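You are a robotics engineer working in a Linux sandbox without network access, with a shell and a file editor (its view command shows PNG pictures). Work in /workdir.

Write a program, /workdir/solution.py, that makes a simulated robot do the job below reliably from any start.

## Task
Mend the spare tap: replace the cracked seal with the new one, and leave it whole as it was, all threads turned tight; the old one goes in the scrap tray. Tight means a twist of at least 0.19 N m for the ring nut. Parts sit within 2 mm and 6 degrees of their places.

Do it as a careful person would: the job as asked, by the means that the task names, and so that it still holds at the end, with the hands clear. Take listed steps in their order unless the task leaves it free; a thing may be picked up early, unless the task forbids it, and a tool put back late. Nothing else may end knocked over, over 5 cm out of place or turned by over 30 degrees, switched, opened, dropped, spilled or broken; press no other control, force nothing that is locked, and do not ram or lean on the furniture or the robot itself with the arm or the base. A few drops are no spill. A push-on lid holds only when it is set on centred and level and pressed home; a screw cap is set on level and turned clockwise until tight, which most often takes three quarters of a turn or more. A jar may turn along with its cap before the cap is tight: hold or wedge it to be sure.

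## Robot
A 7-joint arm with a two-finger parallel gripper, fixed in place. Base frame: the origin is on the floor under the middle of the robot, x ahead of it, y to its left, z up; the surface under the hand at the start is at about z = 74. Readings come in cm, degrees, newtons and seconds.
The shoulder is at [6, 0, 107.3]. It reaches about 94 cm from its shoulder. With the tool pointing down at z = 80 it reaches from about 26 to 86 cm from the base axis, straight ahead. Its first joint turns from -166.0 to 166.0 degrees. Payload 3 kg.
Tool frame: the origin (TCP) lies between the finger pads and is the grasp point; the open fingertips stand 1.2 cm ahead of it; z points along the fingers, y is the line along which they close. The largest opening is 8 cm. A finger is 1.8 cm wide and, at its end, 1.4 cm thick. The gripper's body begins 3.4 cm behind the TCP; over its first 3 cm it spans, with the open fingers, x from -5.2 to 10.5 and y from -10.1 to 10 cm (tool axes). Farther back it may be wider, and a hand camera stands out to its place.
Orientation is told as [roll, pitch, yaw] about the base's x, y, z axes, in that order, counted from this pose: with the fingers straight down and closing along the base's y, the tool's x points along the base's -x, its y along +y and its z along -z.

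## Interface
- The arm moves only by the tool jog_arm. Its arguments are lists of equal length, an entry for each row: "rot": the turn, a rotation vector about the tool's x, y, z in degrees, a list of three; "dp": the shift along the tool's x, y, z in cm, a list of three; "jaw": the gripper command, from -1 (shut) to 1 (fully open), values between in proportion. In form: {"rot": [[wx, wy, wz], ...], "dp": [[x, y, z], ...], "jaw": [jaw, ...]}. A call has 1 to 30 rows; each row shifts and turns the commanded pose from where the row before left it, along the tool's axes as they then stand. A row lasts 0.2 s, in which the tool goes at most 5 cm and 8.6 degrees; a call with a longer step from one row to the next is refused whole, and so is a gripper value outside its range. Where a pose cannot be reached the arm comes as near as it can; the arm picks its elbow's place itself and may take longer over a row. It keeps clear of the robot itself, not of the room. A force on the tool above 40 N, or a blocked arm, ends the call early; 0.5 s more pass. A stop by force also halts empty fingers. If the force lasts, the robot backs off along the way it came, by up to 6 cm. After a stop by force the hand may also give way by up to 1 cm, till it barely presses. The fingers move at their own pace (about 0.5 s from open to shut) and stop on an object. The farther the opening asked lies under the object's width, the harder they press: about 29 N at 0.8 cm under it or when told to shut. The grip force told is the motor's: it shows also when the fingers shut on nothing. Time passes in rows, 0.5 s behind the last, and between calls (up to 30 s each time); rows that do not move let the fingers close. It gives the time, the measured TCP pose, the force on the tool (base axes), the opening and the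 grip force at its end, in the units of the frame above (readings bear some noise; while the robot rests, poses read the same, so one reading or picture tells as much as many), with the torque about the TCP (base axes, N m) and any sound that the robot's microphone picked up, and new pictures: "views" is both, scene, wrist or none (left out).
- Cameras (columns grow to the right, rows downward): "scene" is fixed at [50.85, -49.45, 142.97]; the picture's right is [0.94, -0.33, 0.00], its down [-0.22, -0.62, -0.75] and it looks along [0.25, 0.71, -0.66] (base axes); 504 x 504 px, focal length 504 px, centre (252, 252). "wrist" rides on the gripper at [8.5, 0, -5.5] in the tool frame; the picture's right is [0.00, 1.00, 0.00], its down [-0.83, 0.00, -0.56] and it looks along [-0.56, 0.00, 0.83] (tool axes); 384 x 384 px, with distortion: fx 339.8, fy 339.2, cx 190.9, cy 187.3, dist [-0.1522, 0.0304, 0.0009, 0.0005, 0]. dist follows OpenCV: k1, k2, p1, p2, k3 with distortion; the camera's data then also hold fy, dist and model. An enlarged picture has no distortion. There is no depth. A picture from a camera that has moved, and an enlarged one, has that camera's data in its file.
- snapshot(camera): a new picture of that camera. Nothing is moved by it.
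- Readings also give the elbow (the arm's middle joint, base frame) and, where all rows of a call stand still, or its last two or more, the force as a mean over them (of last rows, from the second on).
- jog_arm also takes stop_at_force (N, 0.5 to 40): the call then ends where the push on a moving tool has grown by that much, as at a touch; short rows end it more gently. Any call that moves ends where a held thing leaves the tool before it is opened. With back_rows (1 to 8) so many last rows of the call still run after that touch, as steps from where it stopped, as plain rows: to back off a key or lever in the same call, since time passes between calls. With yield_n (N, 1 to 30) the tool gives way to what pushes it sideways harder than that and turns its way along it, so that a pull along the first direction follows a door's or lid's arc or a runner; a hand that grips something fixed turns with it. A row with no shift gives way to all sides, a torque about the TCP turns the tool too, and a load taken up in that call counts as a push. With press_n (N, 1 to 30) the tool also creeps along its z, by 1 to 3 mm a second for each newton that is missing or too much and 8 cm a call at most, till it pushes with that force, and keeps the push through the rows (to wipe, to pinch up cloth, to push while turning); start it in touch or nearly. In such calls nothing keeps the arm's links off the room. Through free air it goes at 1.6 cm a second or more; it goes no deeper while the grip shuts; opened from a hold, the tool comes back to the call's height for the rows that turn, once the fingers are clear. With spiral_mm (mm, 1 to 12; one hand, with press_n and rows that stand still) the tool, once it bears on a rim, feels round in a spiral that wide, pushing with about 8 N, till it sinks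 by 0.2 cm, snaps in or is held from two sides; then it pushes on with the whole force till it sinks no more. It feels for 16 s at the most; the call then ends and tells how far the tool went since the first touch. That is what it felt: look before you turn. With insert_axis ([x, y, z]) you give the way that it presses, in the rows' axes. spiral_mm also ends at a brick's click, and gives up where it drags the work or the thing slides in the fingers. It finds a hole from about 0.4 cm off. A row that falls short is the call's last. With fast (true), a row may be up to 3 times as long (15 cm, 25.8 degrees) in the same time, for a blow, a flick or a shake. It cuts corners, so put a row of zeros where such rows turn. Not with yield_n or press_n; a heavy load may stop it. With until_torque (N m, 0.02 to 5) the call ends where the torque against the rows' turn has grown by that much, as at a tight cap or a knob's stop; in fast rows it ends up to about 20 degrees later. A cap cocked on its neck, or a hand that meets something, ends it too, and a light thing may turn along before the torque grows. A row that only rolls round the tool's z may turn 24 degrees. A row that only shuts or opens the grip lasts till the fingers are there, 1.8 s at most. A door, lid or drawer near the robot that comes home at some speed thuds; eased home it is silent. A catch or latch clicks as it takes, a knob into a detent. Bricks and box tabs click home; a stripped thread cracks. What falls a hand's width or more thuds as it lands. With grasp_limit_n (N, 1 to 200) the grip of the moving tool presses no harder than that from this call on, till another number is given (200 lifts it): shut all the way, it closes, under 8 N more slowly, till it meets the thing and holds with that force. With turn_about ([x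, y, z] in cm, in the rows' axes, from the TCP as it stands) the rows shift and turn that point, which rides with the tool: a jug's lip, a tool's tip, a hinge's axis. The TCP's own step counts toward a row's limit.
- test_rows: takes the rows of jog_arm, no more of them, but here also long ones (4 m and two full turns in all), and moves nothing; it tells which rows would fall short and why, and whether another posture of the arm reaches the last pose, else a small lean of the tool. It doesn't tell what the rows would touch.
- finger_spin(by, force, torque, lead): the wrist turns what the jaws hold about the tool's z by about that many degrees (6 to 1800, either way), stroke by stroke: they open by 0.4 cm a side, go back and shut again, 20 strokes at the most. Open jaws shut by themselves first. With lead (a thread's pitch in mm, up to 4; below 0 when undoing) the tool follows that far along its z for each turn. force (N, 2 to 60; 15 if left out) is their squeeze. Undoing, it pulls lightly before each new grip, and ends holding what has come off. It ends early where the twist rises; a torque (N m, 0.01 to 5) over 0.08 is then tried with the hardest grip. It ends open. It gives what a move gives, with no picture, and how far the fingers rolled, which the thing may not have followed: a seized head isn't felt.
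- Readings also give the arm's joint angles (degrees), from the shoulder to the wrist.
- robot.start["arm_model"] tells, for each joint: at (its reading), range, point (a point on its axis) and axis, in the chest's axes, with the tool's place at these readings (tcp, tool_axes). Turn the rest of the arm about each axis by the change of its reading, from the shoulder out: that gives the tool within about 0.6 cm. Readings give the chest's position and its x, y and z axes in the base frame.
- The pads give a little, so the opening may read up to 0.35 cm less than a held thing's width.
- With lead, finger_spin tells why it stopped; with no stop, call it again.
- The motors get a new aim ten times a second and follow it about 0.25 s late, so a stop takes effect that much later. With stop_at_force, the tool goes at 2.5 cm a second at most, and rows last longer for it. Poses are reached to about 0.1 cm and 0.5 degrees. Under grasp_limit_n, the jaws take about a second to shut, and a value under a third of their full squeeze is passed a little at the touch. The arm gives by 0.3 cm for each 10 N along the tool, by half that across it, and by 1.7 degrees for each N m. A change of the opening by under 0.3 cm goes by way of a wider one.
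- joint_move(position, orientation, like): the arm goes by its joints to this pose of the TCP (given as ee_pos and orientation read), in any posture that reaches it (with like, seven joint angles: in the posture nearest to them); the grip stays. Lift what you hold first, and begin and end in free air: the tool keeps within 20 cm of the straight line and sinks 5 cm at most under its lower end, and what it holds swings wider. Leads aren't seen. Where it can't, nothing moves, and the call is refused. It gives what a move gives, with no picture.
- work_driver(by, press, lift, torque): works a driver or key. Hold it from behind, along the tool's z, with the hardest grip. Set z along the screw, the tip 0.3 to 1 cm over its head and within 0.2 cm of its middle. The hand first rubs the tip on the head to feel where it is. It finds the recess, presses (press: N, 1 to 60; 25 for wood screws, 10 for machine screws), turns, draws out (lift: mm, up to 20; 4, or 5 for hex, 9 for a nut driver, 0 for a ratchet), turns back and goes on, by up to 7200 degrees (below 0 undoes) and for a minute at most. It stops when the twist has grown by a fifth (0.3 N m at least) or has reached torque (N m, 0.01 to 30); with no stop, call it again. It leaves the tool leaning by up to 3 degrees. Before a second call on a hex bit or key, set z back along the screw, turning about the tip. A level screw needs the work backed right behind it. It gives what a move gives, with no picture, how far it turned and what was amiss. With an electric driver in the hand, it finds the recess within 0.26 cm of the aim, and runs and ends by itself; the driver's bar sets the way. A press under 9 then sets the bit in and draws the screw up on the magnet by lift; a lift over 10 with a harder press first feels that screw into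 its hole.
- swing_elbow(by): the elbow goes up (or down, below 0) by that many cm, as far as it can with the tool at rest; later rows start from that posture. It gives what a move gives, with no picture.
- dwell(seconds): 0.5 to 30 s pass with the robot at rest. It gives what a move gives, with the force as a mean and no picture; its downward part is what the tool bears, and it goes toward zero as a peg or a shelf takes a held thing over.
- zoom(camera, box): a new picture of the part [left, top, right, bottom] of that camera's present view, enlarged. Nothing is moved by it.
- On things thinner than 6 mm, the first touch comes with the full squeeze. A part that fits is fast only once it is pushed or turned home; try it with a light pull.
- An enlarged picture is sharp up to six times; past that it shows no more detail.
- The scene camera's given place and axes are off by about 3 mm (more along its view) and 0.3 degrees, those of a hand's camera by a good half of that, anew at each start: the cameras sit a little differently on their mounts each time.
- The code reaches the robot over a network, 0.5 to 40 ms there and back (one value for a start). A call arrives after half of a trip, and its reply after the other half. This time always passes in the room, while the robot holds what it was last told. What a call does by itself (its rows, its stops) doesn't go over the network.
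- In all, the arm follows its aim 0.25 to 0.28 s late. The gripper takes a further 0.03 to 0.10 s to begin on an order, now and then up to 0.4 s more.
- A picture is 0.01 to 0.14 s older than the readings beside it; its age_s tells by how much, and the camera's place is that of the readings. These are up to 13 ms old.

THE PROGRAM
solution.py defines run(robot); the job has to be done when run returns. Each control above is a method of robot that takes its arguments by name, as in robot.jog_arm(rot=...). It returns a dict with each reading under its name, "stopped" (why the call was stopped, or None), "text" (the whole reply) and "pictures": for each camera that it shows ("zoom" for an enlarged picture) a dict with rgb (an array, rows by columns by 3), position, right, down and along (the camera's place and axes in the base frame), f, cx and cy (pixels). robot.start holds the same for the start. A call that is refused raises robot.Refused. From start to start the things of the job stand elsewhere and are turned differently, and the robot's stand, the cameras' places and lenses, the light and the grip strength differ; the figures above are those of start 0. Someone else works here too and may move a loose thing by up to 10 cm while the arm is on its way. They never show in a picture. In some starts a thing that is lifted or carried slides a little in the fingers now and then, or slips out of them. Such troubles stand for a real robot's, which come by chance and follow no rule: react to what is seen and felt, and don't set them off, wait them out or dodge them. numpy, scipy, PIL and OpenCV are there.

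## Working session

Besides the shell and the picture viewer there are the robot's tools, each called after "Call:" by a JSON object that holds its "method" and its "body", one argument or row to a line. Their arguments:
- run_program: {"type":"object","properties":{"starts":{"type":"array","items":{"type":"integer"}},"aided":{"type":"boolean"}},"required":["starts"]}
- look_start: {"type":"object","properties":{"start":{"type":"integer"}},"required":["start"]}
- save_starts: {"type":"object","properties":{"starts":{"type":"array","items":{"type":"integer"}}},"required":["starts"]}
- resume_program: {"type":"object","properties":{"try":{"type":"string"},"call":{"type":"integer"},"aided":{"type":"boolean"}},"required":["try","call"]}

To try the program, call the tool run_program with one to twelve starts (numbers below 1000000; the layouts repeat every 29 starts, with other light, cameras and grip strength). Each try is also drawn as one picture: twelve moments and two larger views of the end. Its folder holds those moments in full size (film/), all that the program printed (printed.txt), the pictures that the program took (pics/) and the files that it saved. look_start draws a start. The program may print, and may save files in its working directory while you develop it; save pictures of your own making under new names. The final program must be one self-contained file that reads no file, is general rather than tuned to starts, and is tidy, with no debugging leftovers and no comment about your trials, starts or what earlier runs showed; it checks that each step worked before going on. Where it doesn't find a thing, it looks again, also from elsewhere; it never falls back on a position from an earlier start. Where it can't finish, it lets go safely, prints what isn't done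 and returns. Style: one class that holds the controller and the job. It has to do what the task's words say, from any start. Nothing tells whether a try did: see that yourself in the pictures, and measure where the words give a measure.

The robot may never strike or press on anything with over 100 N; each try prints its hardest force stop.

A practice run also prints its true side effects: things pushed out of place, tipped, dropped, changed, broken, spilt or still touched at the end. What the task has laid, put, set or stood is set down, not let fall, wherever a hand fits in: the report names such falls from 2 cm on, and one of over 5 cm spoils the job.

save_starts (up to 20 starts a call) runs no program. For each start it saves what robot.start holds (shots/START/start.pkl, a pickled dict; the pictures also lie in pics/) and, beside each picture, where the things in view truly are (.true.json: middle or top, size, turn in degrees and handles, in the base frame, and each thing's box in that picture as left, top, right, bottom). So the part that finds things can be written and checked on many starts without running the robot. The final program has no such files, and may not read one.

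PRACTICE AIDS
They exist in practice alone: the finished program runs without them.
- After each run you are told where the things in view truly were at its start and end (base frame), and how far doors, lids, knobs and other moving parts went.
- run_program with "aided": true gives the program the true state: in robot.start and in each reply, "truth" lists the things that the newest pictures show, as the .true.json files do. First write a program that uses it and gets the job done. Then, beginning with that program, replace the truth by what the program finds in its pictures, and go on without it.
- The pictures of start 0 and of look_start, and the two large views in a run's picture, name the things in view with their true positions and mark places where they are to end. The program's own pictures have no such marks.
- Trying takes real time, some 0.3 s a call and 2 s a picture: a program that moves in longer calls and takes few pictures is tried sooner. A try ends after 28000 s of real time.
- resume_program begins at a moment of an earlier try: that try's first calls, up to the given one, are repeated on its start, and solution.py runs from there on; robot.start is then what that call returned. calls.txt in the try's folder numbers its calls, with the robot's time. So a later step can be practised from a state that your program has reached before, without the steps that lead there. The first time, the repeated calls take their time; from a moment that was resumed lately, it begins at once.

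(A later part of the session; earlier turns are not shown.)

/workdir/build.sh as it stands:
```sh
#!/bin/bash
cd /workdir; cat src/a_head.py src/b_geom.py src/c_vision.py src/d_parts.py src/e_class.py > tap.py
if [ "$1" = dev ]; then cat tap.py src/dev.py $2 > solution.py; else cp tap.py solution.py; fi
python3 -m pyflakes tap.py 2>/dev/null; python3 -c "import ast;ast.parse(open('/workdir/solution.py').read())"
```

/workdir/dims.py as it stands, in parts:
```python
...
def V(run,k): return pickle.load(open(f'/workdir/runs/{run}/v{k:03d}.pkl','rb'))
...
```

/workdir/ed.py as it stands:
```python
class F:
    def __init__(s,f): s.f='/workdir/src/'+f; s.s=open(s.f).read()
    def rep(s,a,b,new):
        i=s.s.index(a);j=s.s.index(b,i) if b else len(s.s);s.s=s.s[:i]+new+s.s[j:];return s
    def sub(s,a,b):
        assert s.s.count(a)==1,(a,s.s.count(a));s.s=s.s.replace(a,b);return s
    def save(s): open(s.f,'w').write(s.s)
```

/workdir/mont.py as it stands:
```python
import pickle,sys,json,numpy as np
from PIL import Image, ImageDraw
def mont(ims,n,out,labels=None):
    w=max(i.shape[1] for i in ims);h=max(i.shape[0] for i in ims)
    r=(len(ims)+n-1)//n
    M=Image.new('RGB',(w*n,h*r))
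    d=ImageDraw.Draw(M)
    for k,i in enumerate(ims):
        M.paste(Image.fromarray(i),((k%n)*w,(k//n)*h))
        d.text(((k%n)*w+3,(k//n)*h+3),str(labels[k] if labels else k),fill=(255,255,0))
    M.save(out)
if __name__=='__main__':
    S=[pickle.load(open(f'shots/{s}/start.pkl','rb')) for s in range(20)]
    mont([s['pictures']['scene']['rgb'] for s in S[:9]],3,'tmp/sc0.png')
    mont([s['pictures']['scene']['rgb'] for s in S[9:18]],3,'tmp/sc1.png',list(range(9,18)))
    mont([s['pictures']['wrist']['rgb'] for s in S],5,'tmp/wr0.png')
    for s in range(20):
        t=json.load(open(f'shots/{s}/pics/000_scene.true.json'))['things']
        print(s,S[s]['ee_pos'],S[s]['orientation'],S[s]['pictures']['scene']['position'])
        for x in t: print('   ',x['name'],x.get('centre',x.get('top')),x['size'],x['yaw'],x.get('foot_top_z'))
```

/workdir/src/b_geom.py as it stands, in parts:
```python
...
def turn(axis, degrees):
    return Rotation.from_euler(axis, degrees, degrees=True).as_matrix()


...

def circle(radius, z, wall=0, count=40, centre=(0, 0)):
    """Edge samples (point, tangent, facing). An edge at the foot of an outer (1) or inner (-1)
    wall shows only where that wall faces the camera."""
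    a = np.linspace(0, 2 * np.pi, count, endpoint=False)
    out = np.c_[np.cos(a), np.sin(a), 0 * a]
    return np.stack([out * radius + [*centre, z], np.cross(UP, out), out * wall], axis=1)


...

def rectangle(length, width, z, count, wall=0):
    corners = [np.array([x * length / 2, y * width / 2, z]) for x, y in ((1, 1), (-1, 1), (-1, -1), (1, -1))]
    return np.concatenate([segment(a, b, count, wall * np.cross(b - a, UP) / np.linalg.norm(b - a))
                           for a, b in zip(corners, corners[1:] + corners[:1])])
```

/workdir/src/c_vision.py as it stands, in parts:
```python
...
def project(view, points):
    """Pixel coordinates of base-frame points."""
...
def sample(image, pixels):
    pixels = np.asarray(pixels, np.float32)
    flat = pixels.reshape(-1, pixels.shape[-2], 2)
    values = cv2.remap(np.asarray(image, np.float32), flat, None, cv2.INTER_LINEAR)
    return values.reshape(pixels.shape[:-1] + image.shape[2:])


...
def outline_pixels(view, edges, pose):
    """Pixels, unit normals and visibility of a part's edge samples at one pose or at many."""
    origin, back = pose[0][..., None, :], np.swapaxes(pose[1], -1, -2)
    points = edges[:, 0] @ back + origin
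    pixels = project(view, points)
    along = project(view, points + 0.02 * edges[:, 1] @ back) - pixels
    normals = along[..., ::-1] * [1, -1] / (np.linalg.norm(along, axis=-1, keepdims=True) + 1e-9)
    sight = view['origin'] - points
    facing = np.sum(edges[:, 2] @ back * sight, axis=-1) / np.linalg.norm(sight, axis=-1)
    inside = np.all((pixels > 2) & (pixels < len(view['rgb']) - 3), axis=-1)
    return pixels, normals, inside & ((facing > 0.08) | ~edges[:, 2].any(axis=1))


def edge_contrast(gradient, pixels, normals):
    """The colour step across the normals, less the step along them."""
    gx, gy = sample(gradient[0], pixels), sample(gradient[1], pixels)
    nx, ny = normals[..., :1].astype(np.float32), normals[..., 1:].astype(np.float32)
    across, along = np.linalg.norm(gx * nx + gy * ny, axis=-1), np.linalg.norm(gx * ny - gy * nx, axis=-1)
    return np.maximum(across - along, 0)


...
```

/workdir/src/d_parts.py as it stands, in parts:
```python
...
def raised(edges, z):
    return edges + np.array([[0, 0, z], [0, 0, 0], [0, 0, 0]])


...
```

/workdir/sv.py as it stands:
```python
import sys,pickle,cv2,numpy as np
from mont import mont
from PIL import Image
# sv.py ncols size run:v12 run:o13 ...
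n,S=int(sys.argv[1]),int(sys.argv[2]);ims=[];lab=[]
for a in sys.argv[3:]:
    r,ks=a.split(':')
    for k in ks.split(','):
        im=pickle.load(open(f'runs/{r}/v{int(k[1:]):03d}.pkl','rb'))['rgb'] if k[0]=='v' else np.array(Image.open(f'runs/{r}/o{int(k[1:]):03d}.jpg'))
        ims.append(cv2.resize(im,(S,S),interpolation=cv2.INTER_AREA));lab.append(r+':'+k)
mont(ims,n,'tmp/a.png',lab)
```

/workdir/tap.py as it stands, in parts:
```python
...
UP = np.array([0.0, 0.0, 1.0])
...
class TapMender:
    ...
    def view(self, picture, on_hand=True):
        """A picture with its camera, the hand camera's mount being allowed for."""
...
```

Call:
{"method": "run_program", "body": {
  "starts": [1,2,4,6,7,8,10,12,26,27,28,14],
  "aided": true
}}

```text
start 1: the program ran to its end; ended at 310 s after 196 calls; force stops 0; side effects: mt lever on the floor; mt spout was dropped, not set down; mt lever was dropped, not set down; mt nut was dropped, not set down; picture: runs/025_start1/film.png
truly, at the start (base frame, cm): tap body middle [66.1, 26.8, 82.2], turned -121.0 degrees; new seal middle [68.5, 3.3, 74.5], turned 135.0 degrees; tap spout middle [60.8, 30.0, 82.7], turned -121.0 degrees; glide ring middle [66.0, 26.8, 85.0], turned -121.0 degrees; cover ring middle [66.1, 26.8, 87.9], turned -121.0 degrees; tap lever middle [63.7, 28.2, 90.0], turned -121.0 degrees; ring nut middle [66.1, 26.8, 86.4], turned -121.0 degrees; cracked seal middle [66.1, 26.8, 79.0], turned -121.0 degrees; scrap top [48.4, 15.0, 74.4], turned 179.0 degrees; soap bottle middle [55.0, -29.0, 79.4], turned -90.0 degrees
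truly, at the end (base frame, cm): tap body middle [66.1, 26.8, 82.2], turned -121.0 degrees; new seal middle [68.5, 3.3, 74.5], turned 135.0 degrees; tap spout middle [61.3, -11.1, 77.2], turned -118.0 degrees; glide ring middle [71.5, -17.0, 74.5], turned -114.0 degrees; cover ring middle [48.7, 41.9, 74.7], turned -126.0 degrees; ring nut middle [50.3, -0.5, 74.8], turned 109.0 degrees; cracked seal middle [66.1, 26.8, 79.0], turned -118.0 degrees; scrap top [48.4, 15.0, 74.4], turned 179.0 degrees; soap bottle middle [55.0, -29.0, 79.4], turned -90.0 degrees; parts rack middle [66.0, -38.0, 77.0], turned -90.0 degrees
The tap is whole again with its new seal, and the old seal lies in the tray.

start 2: the program ran to its end; ended at 188 s after 161 calls; force stops 0; side effects: none; picture: runs/025_start2/film.png
truly, at the start (base frame, cm): tap body middle [74.7, 8.5, 82.2], turned -93.0 degrees; new seal middle [61.6, -10.3, 74.5], turned 31.0 degrees; tap spout middle [68.5, 8.8, 82.7], turned -93.0 degrees; glide ring middle [74.7, 8.5, 85.0], turned -93.0 degrees; cover ring middle [74.7, 8.5, 87.9], turned -93.0 degrees; tap lever middle [72.0, 8.6, 90.0], turned -93.0 degrees; ring nut middle [74.7, 8.5, 86.4], turned -93.0 degrees; cracked seal middle [74.7, 8.5, 79.0], turned -93.0 degrees; scrap top [74.4, -12.0, 74.4], turned 107.0 degrees; pump collar middle [56.0, -47.0, 75.4], turned -90.0 degrees; soap bottle middle [65.0, -44.0, 79.4], turned -90.0 degrees; pump head middle [56.1, -56.5, 75.1], turned -90.0 degrees
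truly, at the end (base frame, cm): tap body middle [74.7, 8.5, 82.2], turned -93.0 degrees; new seal middle [61.6, -10.3, 74.5], turned 31.0 degrees; tap spout middle [68.5, 8.8, 82.7], turned -93.0 degrees; glide ring middle [74.7, 8.5, 85.0], turned -93.0 degrees; cover ring middle [74.7, 8.5, 87.9], turned -93.0 degrees; tap lever middle [65.6, 41.2, 75.4], turned -12.0 degrees; ring nut middle [74.7, 8.5, 86.4], turned -93.0 degrees; cracked seal middle [74.7, 8.5, 79.0], turned -93.0 degrees; scrap top [74.4, -12.0, 74.4], turned 107.0 degrees; scrap tray middle [74.4, -12.0, 75.2], turned 107.0 degrees; leaflet middle [97.0, -1.1, 87.3], turned -95.0 degrees
Trying to take off the lever: the lever left the fingers
Trying to take off the lever: the lever is not to be seen
Trying to take off the lever: the lever is not to be seen
Trying to take off the lever: the lever is not to be seen
Not done: take off the lever; take off the cover; take off the nut; take off the spout

start 4: the program ran to its end; ended at 298 s after 194 calls; force stops 0; side effects: mt lever on the floor; mt spout was dropped, not set down; mt lever was dropped, not set down; mt nut was dropped, not set down; picture: runs/025_start4/film.png
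truly, at the start (base frame, cm): tap body middle [66.6, 19.5, 82.2], turned -127.0 degrees; new seal middle [55.2, -0.2, 74.5], turned 50.0 degrees; tap spout middle [61.6, 23.2, 82.7], turned -127.0 degrees; glide ring middle [66.5, 19.5, 85.0], turned -127.0 degrees; cover ring middle [66.6, 19.5, 87.9], turned -127.0 degrees; tap lever middle [64.4, 21.1, 90.0], turned -127.0 degrees; ring nut middle [66.6, 19.5, 86.4], turned -127.0 degrees; cracked seal middle [66.6, 19.5, 79.0], turned -127.0 degrees; scrap top [68.8, -6.2, 74.4], turned -59.0 degrees
truly, at the end (base frame, cm): tap body middle [66.6, 19.5, 82.2], turned -127.0 degrees; new seal middle [55.2, -0.2, 74.5], turned 50.0 degrees; tap spout middle [53.3, -17.6, 77.2], turned -141.0 degrees; glide ring middle [61.5, -14.9, 74.5], turned 80.0 degrees; cover ring middle [50.4, 11.8, 74.7], turned 86.0 degrees; tap lever middle [14.3, 48.2, 1.5], turned 45.0 degrees; ring nut middle [68.5, 42.0, 74.8], turned 110.0 degrees; cracked seal middle [66.6, 19.4, 79.0], turned -127.0 degrees; scrap top [68.8, -6.2, 74.4], turned -59.0 degrees; soap bottle middle [60.0, -34.0, 79.4], turned -90.0 degrees; scrap tray middle [68.8, -6.2, 75.2], turned -59.0 degrees; pump collar middle [51.0, -37.0, 75.4], turned -90.0 degrees; pump spring middle [68.0, -40.3, 76.7], turned -90.0 degrees; pump piston middle [74.0, -40.3, 77.5], turned -90.0 degrees; sponge fin middle [67.2, -45.5, 79.9], turned -90.0 degrees; pump barrel middle [74.0, -45.5, 81.4], turned -90.0 degrees
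The tap is whole again with its new seal, and the old seal lies in the tray.

start 6: the program ran to its end; ended at 296 s after 194 calls; force stops 0; side effects: mt glide on the floor; mt spout was dropped, not set down; mt lever was dropped, not set down; mt nut was dropped, not set down; picture: runs/025_start6/film.png
truly, at the start (base frame, cm): tap body middle [76.6, 3.6, 82.2], turned -122.0 degrees; new seal middle [57.7, 11.7, 74.5], turned 100.0 degrees; tap spout middle [71.4, 7.0, 82.7], turned -122.0 degrees; glide ring middle [76.6, 3.7, 85.0], turned -122.0 degrees; cover ring middle [76.6, 3.6, 87.9], turned -122.0 degrees; tap lever middle [74.3, 5.1, 90.0], turned -122.0 degrees; ring nut middle [76.6, 3.6, 86.4], turned -122.0 degrees; cracked seal middle [76.6, 3.6, 79.0], turned -122.0 degrees; scrap top [71.2, -21.3, 74.4], turned -69.0 degrees
truly, at the end (base frame, cm): tap body middle [76.7, 3.6, 82.2], turned -122.0 degrees; new seal middle [57.7, 11.7, 74.5], turned 100.0 degrees; tap spout middle [55.7, -26.0, 77.2], turned -163.0 degrees; cover ring middle [66.6, 28.7, 74.7], turned -124.0 degrees; tap lever middle [61.7, -1.1, 75.4], turned -146.0 degrees; ring nut middle [59.1, 29.8, 74.8], turned 99.0 degrees; scrap top [71.2, -21.3, 74.4], turned -69.0 degrees; soap bottle middle [65.0, -39.0, 79.4], turned -90.0 degrees; pump collar middle [56.0, -42.0, 75.4], turned -90.0 degrees; scrap tray middle [71.2, -21.3, 75.2], turned -69.0 degrees; pump spring middle [73.0, -45.3, 76.7], turned -90.0 degrees; sponge fin middle [72.2, -50.5, 79.9], turned -90.0 degrees; parts rack middle [76.0, -48.0, 77.0], turned -90.0 degrees
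The tap is whole again with its new seal, and the old seal lies in the tray.

start 7: the program ran to its end; ended at 309 s after 198 calls; force stops 0; side effects: mt lever on the floor; mt spout was dropped, not set down; mt lever was dropped, not set down; mt nut was dropped, not set down; picture: runs/025_start7/film.png
truly, at the start (base frame, cm): tap body middle [9.0, 69.9, 82.2], turned -100.0 degrees; new seal middle [14.8, 49.7, 74.5], turned 22.0 degrees; tap spout middle [2.9, 71.0, 82.7], turned -100.0 degrees; glide ring middle [8.9, 70.0, 85.0], turned -100.0 degrees; cover ring middle [9.0, 69.9, 87.9], turned -100.0 degrees; tap lever middle [6.3, 70.4, 90.0], turned -100.0 degrees; ring nut middle [9.0, 69.9, 86.4], turned -100.0 degrees; cracked seal middle [9.0, 69.9, 79.0], turned -100.0 degrees; scrap top [28.8, 61.8, 74.4], turned -57.0 degrees
truly, at the end (base frame, cm): tap body middle [9.0, 69.9, 82.2], turned -100.0 degrees; new seal middle [14.8, 49.7, 74.5], turned 22.0 degrees; tap spout middle [-7.7, 77.5, 77.2], turned -42.0 degrees; glide ring middle [-8.2, 88.1, 74.5], turned 56.0 degrees; cover ring middle [21.1, 40.7, 74.7], turned -157.0 degrees; ring nut middle [40.0, 54.3, 74.8], turned 94.0 degrees; cracked seal middle [9.0, 70.0, 79.0], turned -98.0 degrees; scrap top [28.8, 61.8, 74.4], turned -57.0 degrees; leaflet middle [32.1, 93.4, 87.3], turned -53.0 degrees; scrap tray middle [28.8, 61.8, 75.2], turned -57.0 degrees
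The tap is whole again with its new seal, and the old seal lies in the tray.

start 8: the program ran to its end; ended at 309 s after 198 calls; force stops 0; side effects: mt lever on the floor; mt spout was dropped, not set down; mt nut was dropped, not set down; mt lever was dropped, not set down; picture: runs/025_start8/film.png
truly, at the start (base frame, cm): tap body middle [52.7, 45.8, 82.2], turned -101.0 degrees; new seal middle [41.5, 25.6, 74.5], turned 12.0 degrees; tap spout middle [46.7, 47.0, 82.7], turned -101.0 degrees; glide ring middle [52.7, 45.8, 85.0], turned -101.0 degrees; cover ring middle [52.7, 45.8, 87.9], turned -101.0 degrees; tap lever middle [50.0, 46.4, 90.0], turned -101.0 degrees; ring nut middle [52.7, 45.8, 86.4], turned -101.0 degrees; cracked seal middle [52.7, 45.8, 79.0], turned -101.0 degrees; scrap top [56.9, 18.1, 74.4], turned -93.0 degrees; scrap tray middle [56.9, 18.1, 75.2], turned -93.0 degrees
truly, at the end (base frame, cm): tap body middle [52.7, 45.8, 82.2], turned -101.0 degrees; new seal middle [41.5, 25.6, 74.5], turned 12.0 degrees; tap spout middle [48.3, 66.6, 77.2], turned -94.0 degrees; glide ring middle [56.8, 73.5, 74.5], turned 43.0 degrees; cover ring middle [34.4, 63.1, 74.7], turned -117.0 degrees; tap lever middle [6.3, 81.2, 1.4], turned 86.0 degrees; ring nut middle [70.9, 5.7, 74.8], turned 108.0 degrees; cracked seal middle [52.8, 45.8, 79.0], turned -102.0 degrees; scrap top [56.9, 18.1, 74.4], turned -93.0 degrees; leaflet middle [79.1, 44.1, 87.3], turned -105.0 degrees
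The tap is whole again with its new seal, and the old seal lies in the tray.

start 10: the program ran to its end; ended at 293 s after 191 calls; force stops 0; side effects: mt glide on the floor; mt lever on the floor; mt nut was dropped, not set down; mt spout was dropped, not set down; mt lever was dropped, not set down; picture: runs/025_start10/film.png
truly, at the start (base frame, cm): tap body middle [71.8, 10.5, 82.2], turned -61.0 degrees; new seal middle [55.6, -10.6, 74.5], turned 96.0 degrees; tap spout middle [66.3, 7.5, 82.7], turned -61.0 degrees; glide ring middle [71.7, 10.5, 85.0], turned -61.0 degrees; cover ring middle [71.8, 10.5, 87.9], turned -61.0 degrees; tap lever middle [69.3, 9.2, 90.0], turned -61.0 degrees; ring nut middle [71.8, 10.5, 86.4], turned -61.0 degrees; cracked seal middle [71.8, 10.5, 79.0], turned -61.0 degrees; scrap top [69.6, -13.0, 74.4], turned 15.0 degrees
truly, at the end (base frame, cm): tap body middle [71.8, 10.5, 82.2], turned -61.0 degrees; new seal middle [55.6, -10.6, 74.5], turned 96.0 degrees; tap spout middle [60.0, 1.9, 75.8], turned -59.0 degrees; cover ring middle [65.2, 27.8, 74.7], turned -61.0 degrees; ring nut middle [51.1, 21.1, 76.4], turned -77.0 degrees; cracked seal middle [71.8, 10.5, 79.0], turned -61.0 degrees; scrap top [69.6, -13.0, 74.4], turned 15.0 degrees; scrap tray middle [69.6, -13.0, 75.2], turned 15.0 degrees; leaflet middle [96.3, 8.6, 87.3], turned -79.0 degrees
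The tap is whole again with its new seal, and the old seal lies in the tray.

start 12: the program ran to its end; ended at 313 s after 206 calls; force stops 0; side effects: mt spout was dropped, not set down; mt nut was dropped, not set down; mt lever was dropped, not set down; picture: runs/025_start12/film.png
truly, at the start (base frame, cm): tap body middle [70.2, 22.4, 82.2], turned -51.0 degrees; new seal middle [51.5, -0.4, 74.5], turned -95.0 degrees; tap spout middle [65.4, 18.5, 82.7], turned -51.0 degrees; glide ring middle [70.2, 22.4, 85.0], turned -51.0 degrees; cover ring middle [70.2, 22.4, 87.9], turned -51.0 degrees; tap lever middle [68.0, 20.7, 90.0], turned -51.0 degrees; ring nut middle [70.2, 22.4, 86.4], turned -51.0 degrees; cracked seal middle [70.2, 22.4, 79.0], turned -51.0 degrees; scrap top [70.2, -4.2, 74.4], turned -36.0 degrees; scrap tray middle [70.2, -4.2, 75.2], turned -36.0 degrees
truly, at the end (base frame, cm): new seal middle [51.5, -0.4, 74.5], turned -95.0 degrees; tap spout middle [56.5, -21.4, 75.8], turned -46.0 degrees; glide ring middle [55.4, -28.2, 74.5], turned -47.0 degrees; tap lever middle [46.9, 26.9, 75.4], turned -96.0 degrees; scrap top [70.2, -4.2, 74.4], turned -36.0 degrees; soap bottle middle [60.0, -34.5, 79.4], turned -94.0 degrees; pump collar middle [51.0, -37.0, 75.4], turned -90.0 degrees; sponge fin middle [67.2, -45.5, 79.9], turned -90.0 degrees; pump spring middle [68.0, -40.3, 76.7], turned -90.0 degrees; pump head middle [51.1, -46.5, 75.1], turned -90.0 degrees; neck seal middle [59.0, -45.0, 74.4], turned -90.0 degrees; parts rack middle [71.0, -43.0, 77.0], turned -90.0 degrees; scrap tray middle [70.2, -4.2, 75.2], turned -36.0 degrees
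The tap is whole again with its new seal, and the old seal lies in the tray.

start 26: the program ran to its end; ended at 320 s after 215 calls; force stops 0; side effects: mt lever on the floor; mt lever was dropped, not set down; mt spout was dropped, not set down; mt nut was dropped, not set down; picture: runs/025_start26/film.png
truly, at the start (base frame, cm): tap body middle [63.9, 22.0, 82.2], turned -116.0 degrees; new seal middle [49.8, 10.1, 74.5], turned 82.0 degrees; tap spout middle [58.4, 24.7, 82.7], turned -116.0 degrees; glide ring middle [63.9, 22.0, 85.0], turned -116.0 degrees; cover ring middle [63.9, 22.0, 87.9], turned -116.0 degrees; tap lever middle [61.4, 23.2, 90.0], turned -116.0 degrees; ring nut middle [63.9, 22.0, 86.4], turned -116.0 degrees; cracked seal middle [63.9, 22.0, 79.0], turned -116.0 degrees; scrap top [61.9, -5.7, 74.4], turned -103.0 degrees
truly, at the end (base frame, cm): tap body middle [63.9, 22.0, 82.2], turned -116.0 degrees; new seal middle [49.8, 10.1, 74.5], turned 82.0 degrees; tap spout middle [74.3, 48.0, 77.2], turned -119.0 degrees; glide ring middle [90.8, 52.7, 74.5], turned -36.0 degrees; cover ring middle [57.0, 43.8, 74.7], turned -122.0 degrees; tap lever middle [67.2, 21.0, 1.4], turned -114.0 degrees; ring nut middle [47.5, 2.8, 74.8], turned 103.0 degrees; cracked seal middle [64.0, 21.9, 79.0], turned -116.0 degrees; scrap top [61.9, -5.7, 74.4], turned -103.0 degrees; leaflet middle [89.1, 11.0, 87.3], turned -86.0 degrees
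Trying to take off the cover: the cover left the fingers
The tap is whole again with its new seal, and the old seal lies in the tray.

start 27: the program ran to its end; ended at 310 s after 207 calls; force stops 0; side effects: mt nut was dropped, not set down; mt spout was dropped, not set down; mt lever was dropped, not set down; picture: runs/025_start27/film.png
truly, at the start (base frame, cm): tap body middle [69.0, 18.7, 82.2], turned -91.0 degrees; new seal middle [57.0, 20.0, 74.5], turned -116.0 degrees; tap spout middle [62.8, 18.8, 82.7], turned -91.0 degrees; glide ring middle [69.0, 18.7, 85.0], turned -91.0 degrees; cover ring middle [69.0, 18.7, 87.9], turned -91.0 degrees; tap lever middle [66.3, 18.8, 90.0], turned -91.0 degrees; ring nut middle [69.0, 18.7, 86.4], turned -91.0 degrees; cracked seal middle [69.0, 18.7, 79.0], turned -91.0 degrees; scrap top [58.8, -0.9, 74.4], turned -59.0 degrees; scrap tray middle [58.8, -0.9, 75.2], turned -59.0 degrees
truly, at the end (base frame, cm): tap body middle [69.1, 18.7, 82.2], turned -91.0 degrees; new seal middle [57.0, 20.0, 74.5], turned -116.0 degrees; tap spout middle [66.8, -6.4, 75.8], turned -141.0 degrees; glide ring middle [65.6, 3.7, 74.5], turned -23.0 degrees; cover ring middle [56.6, -1.3, 75.1], turned -55.0 degrees; tap lever middle [56.5, 35.4, 75.5], turned 129.0 degrees; ring nut middle [85.2, -14.1, 74.8], turned 14.0 degrees; cracked seal middle [69.1, 18.8, 79.0], turned -89.0 degrees; scrap top [58.5, -1.1, 74.4], turned -60.0 degrees; scrap tray middle [58.5, -1.1, 75.2], turned -60.0 degrees; leaflet middle [93.2, 4.6, 87.3], turned -77.0 degrees; soap bottle middle [60.0, -29.0, 79.4], turned -90.0 degrees; pump spring middle [68.0, -35.3, 76.7], turned -90.0 degrees
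The tap is whole again with its new seal, and the old seal lies in the tray.

start 28: the program ran to its end; ended at 315 s after 207 calls; force stops 0; side effects: mt lever on the floor; mt nut was dropped, not set down; mt lever was dropped, not set down; mt spout was dropped, not set down; picture: runs/025_start28/film.png
truly, at the start (base frame, cm): tap body middle [23.5, 66.7, 82.2], turned -64.0 degrees; new seal middle [46.0, 72.1, 74.5], turned -27.0 degrees; tap spout middle [18.0, 64.0, 82.7], turned -64.0 degrees; glide ring middle [23.5, 66.7, 85.0], turned -64.0 degrees; cover ring middle [23.5, 66.7, 87.9], turned -64.0 degrees; tap lever middle [21.0, 65.5, 90.0], turned -64.0 degrees; ring nut middle [23.5, 66.7, 86.4], turned -64.0 degrees; cracked seal middle [23.5, 66.7, 79.0], turned -64.0 degrees; scrap top [42.2, 56.0, 74.4], turned -64.0 degrees
truly, at the end (base frame, cm): tap body middle [23.5, 66.7, 82.2], turned -64.0 degrees; new seal middle [46.0, 72.1, 74.5], turned -27.0 degrees; tap spout middle [37.4, 41.7, 77.2], turned -119.0 degrees; glide ring middle [49.5, 37.2, 74.5], turned -123.0 degrees; cover ring middle [26.2, 47.2, 74.7], turned 92.0 degrees; ring nut middle [5.1, 76.1, 74.8], turned -62.0 degrees; cracked seal middle [23.6, 66.7, 79.0], turned -65.0 degrees; scrap top [42.2, 56.0, 74.4], turned -64.0 degrees; soap bottle middle [55.9, 36.1, 79.4], turned -45.0 degrees; pump collar middle [51.6, 27.6, 75.4], turned -45.0 degrees; sponge fin middle [69.1, 33.0, 79.9], turned -45.0 degrees; pump spring middle [66.0, 37.3, 76.7], turned -45.0 degrees; neck seal middle [62.9, 27.6, 74.4], turned -45.0 degrees; parts rack middle [70.0, 37.5, 77.0], turned -45.0 degrees; scrap tray middle [42.2, 56.0, 75.2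], turned -64.0 degrees
Trying to take off the spout: the spout left the fingers
The tap is whole again with its new seal, and the old seal lies in the tray.

start 14: the program ran to its end; ended at 285 s after 180 calls; force stops 0; side effects: mt nut on the floor; mt lever on the floor; mt spout was dropped, not set down; mt lever was dropped, not set down; mt nut was dropped, not set down; picture: runs/025_start14/film.png
truly, at the start (base frame, cm): tap body middle [59.8, 30.8, 82.2], turned -48.0 degrees; new seal middle [49.1, 10.1, 74.5], turned 102.0 degrees; tap spout middle [55.1, 26.6, 82.7], turned -48.0 degrees; glide ring middle [59.7, 30.7, 85.0], turned -48.0 degrees; cover ring middle [59.8, 30.8, 87.9], turned -48.0 degrees; tap lever middle [57.7, 28.9, 90.0], turned -48.0 degrees; ring nut middle [59.8, 30.8, 86.4], turned -48.0 degrees; cracked seal middle [59.8, 30.8, 79.0], turned -48.0 degrees; scrap top [62.5, 1.7, 74.4], turned -72.0 degrees; scrap tray middle [62.5, 1.7, 75.2], turned -72.0 degrees
truly, at the end (base frame, cm): tap body middle [59.8, 30.8, 82.2], turned -48.0 degrees; new seal middle [49.1, 10.1, 74.5], turned 102.0 degrees; tap spout middle [47.9, -6.5, 77.2], turned -118.0 degrees; glide ring middle [58.3, -14.9, 74.5], turned -125.0 degrees; cover ring middle [52.9, 47.6, 74.7], turned -46.0 degrees; cracked seal middle [59.8, 30.8, 79.0], turned -49.0 degrees; scrap top [62.5, 1.7, 74.4], turned -72.0 degrees; soap bottle middle [55.0, -29.0, 79.4], turned -90.0 degrees; pump spring middle [63.0, -35.3, 76.7], turned -90.0 degrees; pump collar middle [46.0, -32.0, 75.4], turned -90.0 degrees; sponge fin middle [62.2, -40.5, 79.9], turned -90.0 degrees; pump piston middle [69.0, -35.3, 77.5], turned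 -90.0 degrees; scrap tray middle [62.5, 1.7, 75.2], turned -72.0 degrees; parts rack middle [66.0, -38.0, 77.0], turned -90.0 degrees; leaflet middle [82.7, 7.4, 87.3], turned -93.0 degrees
The tap is whole again with its new seal, and the old seal lies in the tray.
```

```bash
cd /workdir && for n in "tap lever" "cover" "ring nut" "tap spout" "glide"; do grep -H "DROP $n" runs/025_*/log.txt | sed -e 's/runs\/025_start//' -e 's/\/log.txt: *[0-9.]* *DROP//' ; done; for r in 26 28; do grep -v -e turn_nut -e settle runs/025_start$r/log.txt | cut -c1-150 | grep -B1 -A12 -m1 "left the" | grep -v " fit o"; done
```

```text
1 tap lever a 21 moved 113 [-54.0, -0.3, 1.4] yaw 117.0 tilt 180 [0.0, 2.8] [18]
10 tap lever a 37 moved 40 [27.1, 10.0, 1.4] yaw 112.0 tilt 180 [0.0, 2.8] [18]
12 tap lever a 35 moved 12 [46.9, 26.9, 75.4] yaw -96.0 tilt 0 [74.0, 76.8] [18, 19, 20, 21, 22]
14 tap lever a 43 moved 127 [-75.1, 21.1, 1.5] yaw 150.0 tilt 89 [-1.2, 4.3] [18]
26 tap lever a 40 moved 23 [67.2, 21.0, 1.4] yaw -114.0 tilt 180 [0.0, 2.8] [18]
27 tap lever a 2 moved 7 [56.5, 35.4, 75.5] yaw 129.0 tilt 89 [72.8, 78.3] [18, 19, 20, 21, 22]
28 tap lever a 32 moved 35 [32.4, 84.0, 1.4] yaw 155.0 tilt 0 [0.0, 2.8] [18]
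4 tap lever a 27 moved 41 [14.3, 48.2, 1.5] yaw 45.0 tilt 89 [-1.2, 4.3] [18]
6 tap lever a 27 moved 7 [61.7, -1.1, 75.4] yaw -146.0 tilt 0 [74.0, 76.8] [18, 19, 20, 21, 22]
7 tap lever a 44 moved 43 [-13.2, 39.3, 1.4] yaw 15.0 tilt 0 [0.0, 2.8] [18]
8 tap lever a 42 moved 39 [6.3, 81.2, 1.4] yaw 86.0 tilt 180 [0.0, 2.8] [18]
1 cover ring a 38 moved 3 [48.7, 41.9, 74.7] yaw -126.0 tilt 0 [74.0, 75.4] [21, 22, 23, 24, 25]
10 cover ring a 12 moved 2 [65.2, 27.8, 74.7] yaw -61.0 tilt 0 [74.0, 75.4] [21, 22, 23, 24, 25]
12 cover ring a 41 moved 14 [57.8, 25.1, 74.7] yaw -50.0 tilt 0 [74.0, 75.4] [25, 26, 27, 28, 29]
14 cover ring a -34 moved 1 [52.9, 47.6, 74.7] yaw -46.0 tilt 0 [74.0, 75.4] [21, 22, 23, 24, 25]
26 cover ring a -12 moved 1 [57.0, 43.8, 74.7] yaw -122.0 tilt 0 [74.0, 75.4] [25, 26, 27, 28, 29]
27 cover ring a 44 moved 17 [56.6, -1.3, 75.1] yaw -55.0 tilt 180 [74.4, 75.8] [25, 26, 27, 28, 29]
28 cover ring a -9 moved 4 [26.2, 47.2, 74.7] yaw 92.0 tilt 180 [74.0, 75.4] [21, 22, 23, 24, 25]
4 cover ring a -26 moved 2 [50.4, 11.8, 74.7] yaw 86.0 tilt 180 [74.0, 75.4] [21, 22, 23, 24, 25]
6 cover ring a -6 moved 4 [66.6, 28.7, 74.7] yaw -124.0 tilt 0 [74.0, 75.4] [25, 26, 27, 28, 29]
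7 cover ring a 34 moved 4 [21.1, 40.7, 74.7] yaw -157.0 tilt 180 [74.0, 75.4] [21, 22, 23, 24, 25]
8 cover ring a 9 moved 3 [34.4, 63.1, 74.7] yaw -117.0 tilt 0 [74.0, 75.4] [21, 22, 23, 24, 25]
1 ring nut a -12 moved 2 [50.3, -0.5, 74.8] yaw 109.0 tilt 0 [74.0, 75.7] [28, 29, 30, 31, 32]
10 ring nut a -5 moved 5 [51.1, 21.1, 76.4] yaw -77.0 tilt 90 [73.7, 79.0] [28, 29, 30, 31, 32]
12 ring nut a -44 moved 8 [55.0, 37.7, 74.8] yaw 10.0 tilt 180 [74.0, 75.7] [32, 33, 34, 35, 36]
14 ring nut a -43 moved 29 [15.5, 30.8, 0.8] yaw -97.0 tilt 180 [0.0, 1.7] [28]
26 ring nut a -17 moved 5 [47.5, 2.8, 74.8] yaw 103.0 tilt 0 [74.0, 75.7] [32, 33, 34, 35, 36]
27 ring nut a 37 moved 15 [85.2, -14.1, 74.8] yaw 14.0 tilt 180 [74.0, 75.7] [32, 33, 34, 35, 36]
28 ring nut a 12 moved 2 [5.1, 76.1, 74.8] yaw -62.0 tilt 0 [74.0, 75.7] [28, 29, 30, 31, 32]
4 ring nut a 19 moved 6 [68.5, 42.0, 74.8] yaw 110.0 tilt 0 [74.0, 75.7] [28, 29, 30, 31, 32]
6 ring nut a 17 moved 5 [59.1, 29.8, 74.8] yaw 99.0 tilt 0 [74.0, 75.7] [32, 33, 34, 35, 36]
7 ring nut a -26 moved 5 [40.0, 54.3, 74.8] yaw 94.0 tilt 0 [74.0, 75.7] [28, 29, 30, 31, 32]
8 ring nut a 33 moved 5 [70.9, 5.7, 74.8] yaw 108.0 tilt 0 [74.0, 75.7] [28, 29, 30, 31, 32]
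1 tap spout a -18 moved 10 [61.3, -11.1, 77.2] yaw -118.0 tilt 0 [74.0, 80.4] [36, 37, 38, 39, 40]
10 tap spout a 17 moved 4 [60.0, 1.9, 75.8] yaw -59.0 tilt 90 [72.5, 79.1] [36, 37, 38, 39, 40]
12 tap spout a 4 moved 9 [56.5, -21.4, 75.8] yaw -46.0 tilt 90 [72.5, 79.1] [40, 41, 42, 43, 44]
14 tap spout a -12 moved 12 [47.9, -6.5, 77.2] yaw -118.0 tilt 0 [74.0, 80.4] [32, 33, 34, 35, 36]
26 tap spout a -11 moved 8 [74.3, 48.0, 77.2] yaw -119.0 tilt 0 [74.0, 80.4] [40, 41, 42, 43, 44]
27 tap spout a 9 moved 8 [66.8, -6.4, 75.8] yaw -141.0 tilt 90 [72.5, 79.1] [40, 41, 42, 43, 44]
28 tap spout a -18 moved 11 [37.4, 41.7, 77.2] yaw -119.0 tilt 0 [74.0, 80.4] [41, 42, 43, 44, 45]
4 tap spout a 12 moved 8 [53.3, -17.6, 77.2] yaw -141.0 tilt 0 [74.0, 80.4] [36, 37, 38, 39, 40]
6 tap spout a 2 moved 4 [55.7, -26.0, 77.2] yaw -163.0 tilt 0 [74.0, 80.4] [40, 41, 42, 43, 44]
7 tap spout a -16 moved 8 [-7.7, 77.5, 77.2] yaw -42.0 tilt 0 [74.0, 80.4] [36, 37, 38, 39, 40]
8 tap spout a -10 moved 11 [48.3, 66.6, 77.2] yaw -94.0 tilt 0 [74.0, 80.4] [36, 37, 38, 39, 40]
1 glide ring a -18 moved 2 [71.5, -17.0, 74.5] yaw -114.0 tilt 0 [74.0, 75.0] [36, 41, 42, 43, 44]
10 glide ring a 17 moved 20 [51.9, -16.0, 0.5] yaw 57.0 tilt 180 [0.0, 1.0] [36]
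12 glide ring a 4 moved 14 [55.4, -28.2, 74.5] yaw -47.0 tilt 0 [74.0, 75.0] [40, 45, 46, 47, 48]
14 glide ring a -12 moved 2 [58.3, -14.9, 74.5] yaw -125.0 tilt 180 [74.0, 75.0] [32, 37, 38, 39, 40]
26 glide ring a -11 moved 19 [90.8, 52.7, 74.5] yaw -36.0 tilt 0 [74.0, 75.0] [40, 45, 46, 47, 48]
27 glide ring a 9 moved 17 [65.6, 3.7, 74.5] yaw -23.0 tilt 0 [74.0, 75.0] [40, 45, 46, 47, 48]
28 glide ring a -18 moved 7 [49.5, 37.2, 74.5] yaw -123.0 tilt 180 [74.0, 75.0] [41, 46, 47, 48, 49]
4 glide ring a 12 moved 6 [61.5, -14.9, 74.5] yaw 80.0 tilt 180 [74.0, 75.0] [36, 41, 42, 43, 44]
6 glide ring a 2 moved 68 [2.8, -71.4, 0.5] yaw 107.0 tilt 0 [0.0, 1.0] [40]
7 glide ring a -16 moved 7 [-8.2, 88.1, 74.5] yaw 56.0 tilt 180 [74.0, 75.0] [36, 41, 42, 43, 44]
8 glide ring a -10 moved 12 [56.8, 73.5, 74.5] yaw 43.0 tilt 180 [74.0, 75.0] [36, 41, 42, 43, 44]
 101.4   grasp cover err [ 0.01  0.04 -0.06] F [0.0, 0.5, -0.5] [ 0.04 -0.    1.34] pitch 0.2 w 4.66 q [20, 26, 0, 112, -1, 42, -44] clear 8.8 
 104.0   STOP [64.05 22.12 92.53] [-0.2, 0.0, -0.3] [0.03, 0.0, 0.0] 2.22 stopped in row 9: the held thing left the tool; the commanded pose is 
 104.0   !! take_off RuntimeError('the cover left the fingers')
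 106.5  clear_hand  
 107.6  inspect_tap [64.01 22.   74.02] az 153.5 TRUE [63.9, 22.0, 82.2] yaw -116.0 tilt 0 [74.0, 90.4] 
 109.1    inspect_tap [64.   22.02 74.02] az 153.6 TRUE [63.9, 22.0, 82.2] yaw -116.0 tilt 0 [74.0, 90.4] 
 109.1   seen_on_tap cover True [64.02 22.1  87.27] az 153.6 dz 0.06 TRUE [63.9, 22.0, 87.9] yaw -121.0 tilt 0 [87.2, 88.6] 
 117.7   grasp cover err [-0.03  0.03 -0.04] F [-0.2, 0.4, -1.0] [ 0.01 -0.    1.36] pitch 0.3 w 4.61 q [20, 26, 1, 111, -1, 43, -44] clear 8.8 
 120.1   parking_place ('[58.   44.02 74.02] az 65.8', 'clear 4.7') 
 251.7   grasp spout err [-0.02  0.01 -0.05] F [-0.6, -0.6, 0.0] [ 3.78 -0.    4.98] pitch 16.0 w 1.84 q [82, 35, -2, 108, -25, 31, -104] clear 31.4 
 255.5   STOP [19.12 64.73 90.66] [0.7, 0.7, 0.5] [-0.04, 0.05, 0.0] 0.0 stopped in row 17: the held thing left the tool; the commanded pose is
 255.5   !! take_off RuntimeError('the spout left the fingers')
 258.1  clear_hand  
 262.3  inspect_tap [23.66 66.8  74.02] az -154.3 TRUE [23.5, 66.7, 82.2] yaw -64.0 tilt 0 [74.0, 90.4] 
 263.8    inspect_tap [23.65 66.8  74.02] az -154.3 TRUE [23.5, 66.7, 82.2] yaw -64.0 tilt 0 [74.0, 90.4] 
 263.8   seen_on_tap spout True [23.61 66.77 79.65] az -155.4 dz 0.13 TRUE [23.5, 66.7, 85.1] yaw -63.0 tilt 2 [84.5, 85.7] 
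 276.4   grasp spout err [0.04 0.03 0.04] F [-1.0, -0.8, -0.7] [ 3.7  -0.    5.05] pitch 16.0 w 1.83 q [82, 35, -2, 108, -24, 30, -104] clear 31.4 
```

```bash
cd /workdir && python3 sv.py 5 310 025_start27:v18,v20,v22 025_start28:v23,v25 025_start10:v30,v32 025_start12:v34,v36 025_start27:v27 025_start1:v36,v38,v40,v42 025_start4:v38 025_start10:v36,v38,v40 025_start12:v42,v44
```

```text
(no output)
```

View /workdir/tmp/a.png

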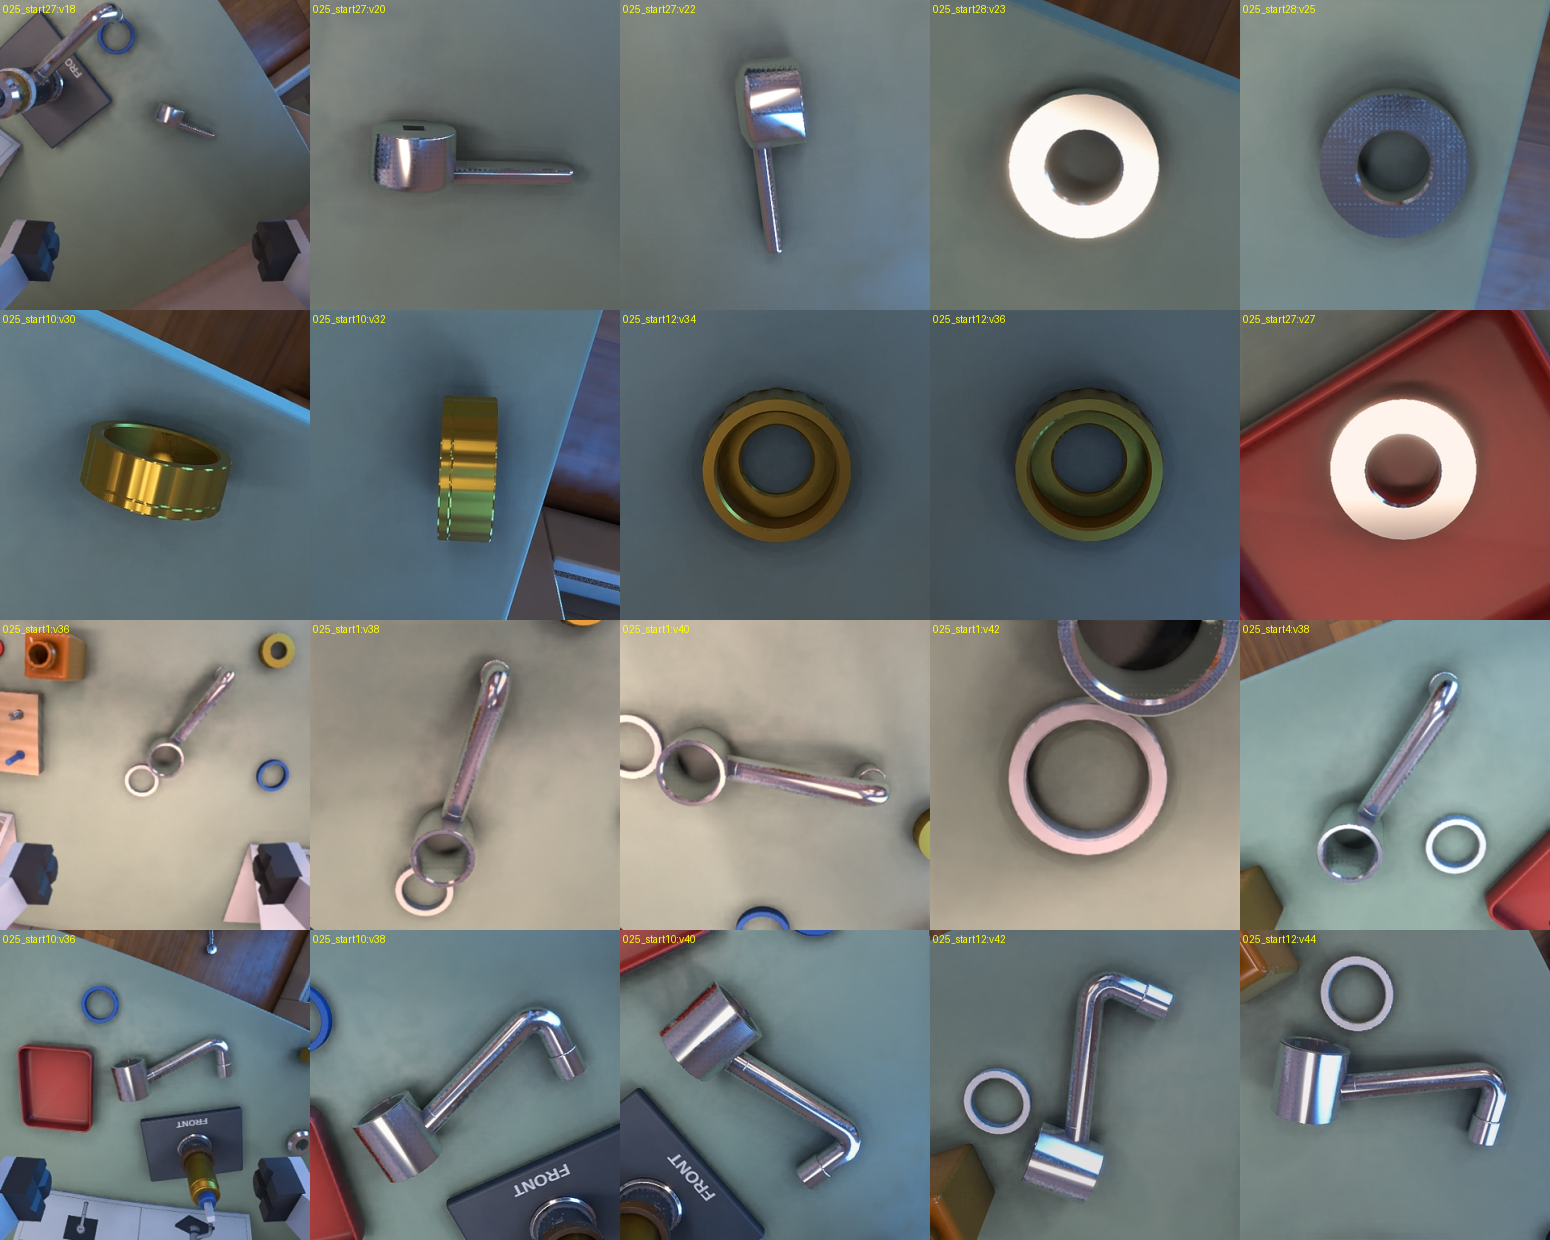

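```bash
cd /workdir && cp -r src src_v1 && PYTHONPATH=. python3 - <<'E'
from ed import F
F('b_geom.py').rep('def circle(', 'def rectangle(', '''def unit(vectors):
    return vectors / (np.linalg.norm(vectors, axis=-1, keepdims=True) + 1e-9)


def circle(radius, z, wall=0, count=40, centre=(0, 0), face=0):
    """Edge samples (point, tangent, facing, bulge). An edge of an outer (1) or inner (-1) wall,
    or of an upper (1) or lower (-1) face, shows only where that faces the camera."""
    a = np.linspace(0, 2 * np.pi, count, endpoint=False)
    out = np.c_[np.cos(a), np.sin(a), 0 * a]
    return np.stack([out * radius + [*centre, z], np.cross(UP, out), unit(out * wall + face * UP), 0 * out], axis=1)


def segment(a, b, count, facing=(0, 0, 0), bulge=0):
    a, b = np.array(a, float), np.array(b, float)
    points = a + np.outer((np.arange(count) + 0.5) / count, b - a)
    return np.stack([points, 0 * points + unit(b - a), 0 * points + facing, 0 * points + bulge], axis=1)


def rod(a, b, radius, count):
    """The two skylines of a round rod: its axis, bulged to either side as the camera sees it."""
    return np.concatenate([segment(a, b, count, bulge=side * radius) for side in (-1, 1)])


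def drum(radius, top):
    """The rims and skylines of a cylinder."""
    return np.concatenate([circle(radius, 0, 1, face=-1), circle(radius, top, 1, face=1),
                           rod((0, 0, 0), (0, 0, top), 0.93 * radius, round(2 * top))])


''').save()
F('c_vision.py').rep("    points = edges[:, 0] @ back + origin\n", "def edge_contrast", '''    points, tangents, shown = edges[:, 0] @ back + origin, edges[:, 1] @ back, True
    sight = unit(view['origin'] - points)
    if edges[:, 3].any():
        aside = np.cross(tangents, sight)
        points = points + edges[:, 3] * unit(aside)
        shown = (np.linalg.norm(aside, axis=-1) > 0.7) | ~edges[:, 3].any(axis=1)
    pixels = project(view, points)
    normals = unit(project(view, points + 0.02 * tangents) - pixels)[..., ::-1] * [1, -1]
    facing = np.sum(edges[:, 2] @ back * sight, axis=-1)
    inside = np.all((pixels > 2) & (pixels < len(view['rgb']) - 3), axis=-1)
    return pixels, normals, shown & inside & ((facing > 0.08) | ~edges[:, 2].any(axis=1))


''').save()
F('d_parts.py').sub("np.array([[0, 0, z], [0, 0, 0], [0, 0, 0]])","np.outer((1, 0, 0, 0), (0, 0, z))").save()
E
./build.sh; cat > t30.py <<'E'
from dims import *
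def unproj(v,z,c,n=400,k=20,ang=0):
    g=(np.arange(n)-n/2)/k; P=np.stack(np.broadcast_arrays(g[None,:],-g[:,None],0),-1)@turn('z',ang).T+[c[0],c[1],z]
    im=sample(v['rgb'],project(v,P)).astype(np.uint8)
    for i in range(0,n,k):
        im[i,::4]=255;im[::4,i]=255
    return im
ims=[]
for r,k,n,z,kk in (('025_start10',38,'tap spout',75.6,25),('025_start12',44,'tap spout',75.6,25),('025_start27',20,'tap lever',76,50),('025_start27',22,'tap lever',76,50),('024_start19',63,'tap lever',76.8,50),('025_start12',34,'ring nut',75.7,50)):
    v=V(r,k);t=v['truth'][n];print(t,v['origin']);ims.append(unproj(v,z,t['centre'],500,kk,t['yaw']+90))
mont(ims,3,'tmp/a.png')
E
python3 t30.py
```

```text
{'name': 'tap spout', 'centre': [60.0, 1.9, 75.8], 'size': [4.9, 17.2, 6.4], 'yaw': -59.0, 'tilt': 90, 'foot_top_z': [72.5, 79.1]} [ 51.09    1.607 106.268]
{'name': 'tap spout', 'centre': [56.5, -21.4, 75.8], 'size': [4.9, 17.2, 6.4], 'yaw': -46.0, 'tilt': 90, 'foot_top_z': [72.5, 79.1]} [ 51.652 -28.699 106.368]
{'name': 'tap lever', 'centre': [56.5, 35.4, 75.5], 'size': [4.0, 9.5, 2.8], 'yaw': 129.0, 'tilt': 89, 'foot_top_z': [72.8, 78.3]} [ 49.07   30.126 106.813]
{'name': 'tap lever', 'centre': [56.5, 35.4, 75.5], 'size': [4.0, 9.5, 2.8], 'yaw': 129.0, 'tilt': 89, 'foot_top_z': [72.8, 78.3]} [ 60.357  27.327 106.864]
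{'name': 'tap lever', 'centre': [76.7, 27.4, 75.4], 'size': [4.0, 9.5, 2.8], 'yaw': -117.0, 'tilt': 180, 'foot_top_z': [74.0, 76.8]} [ 58.841  21.541 106.433]
{'name': 'ring nut', 'centre': [55.0, 37.7, 74.8], 'size': [4.7, 4.7, 1.7], 'yaw': 10.0, 'tilt': 180, 'foot_top_z': [74.0, 75.7]} [ 48.152  32.379 106.308]
```

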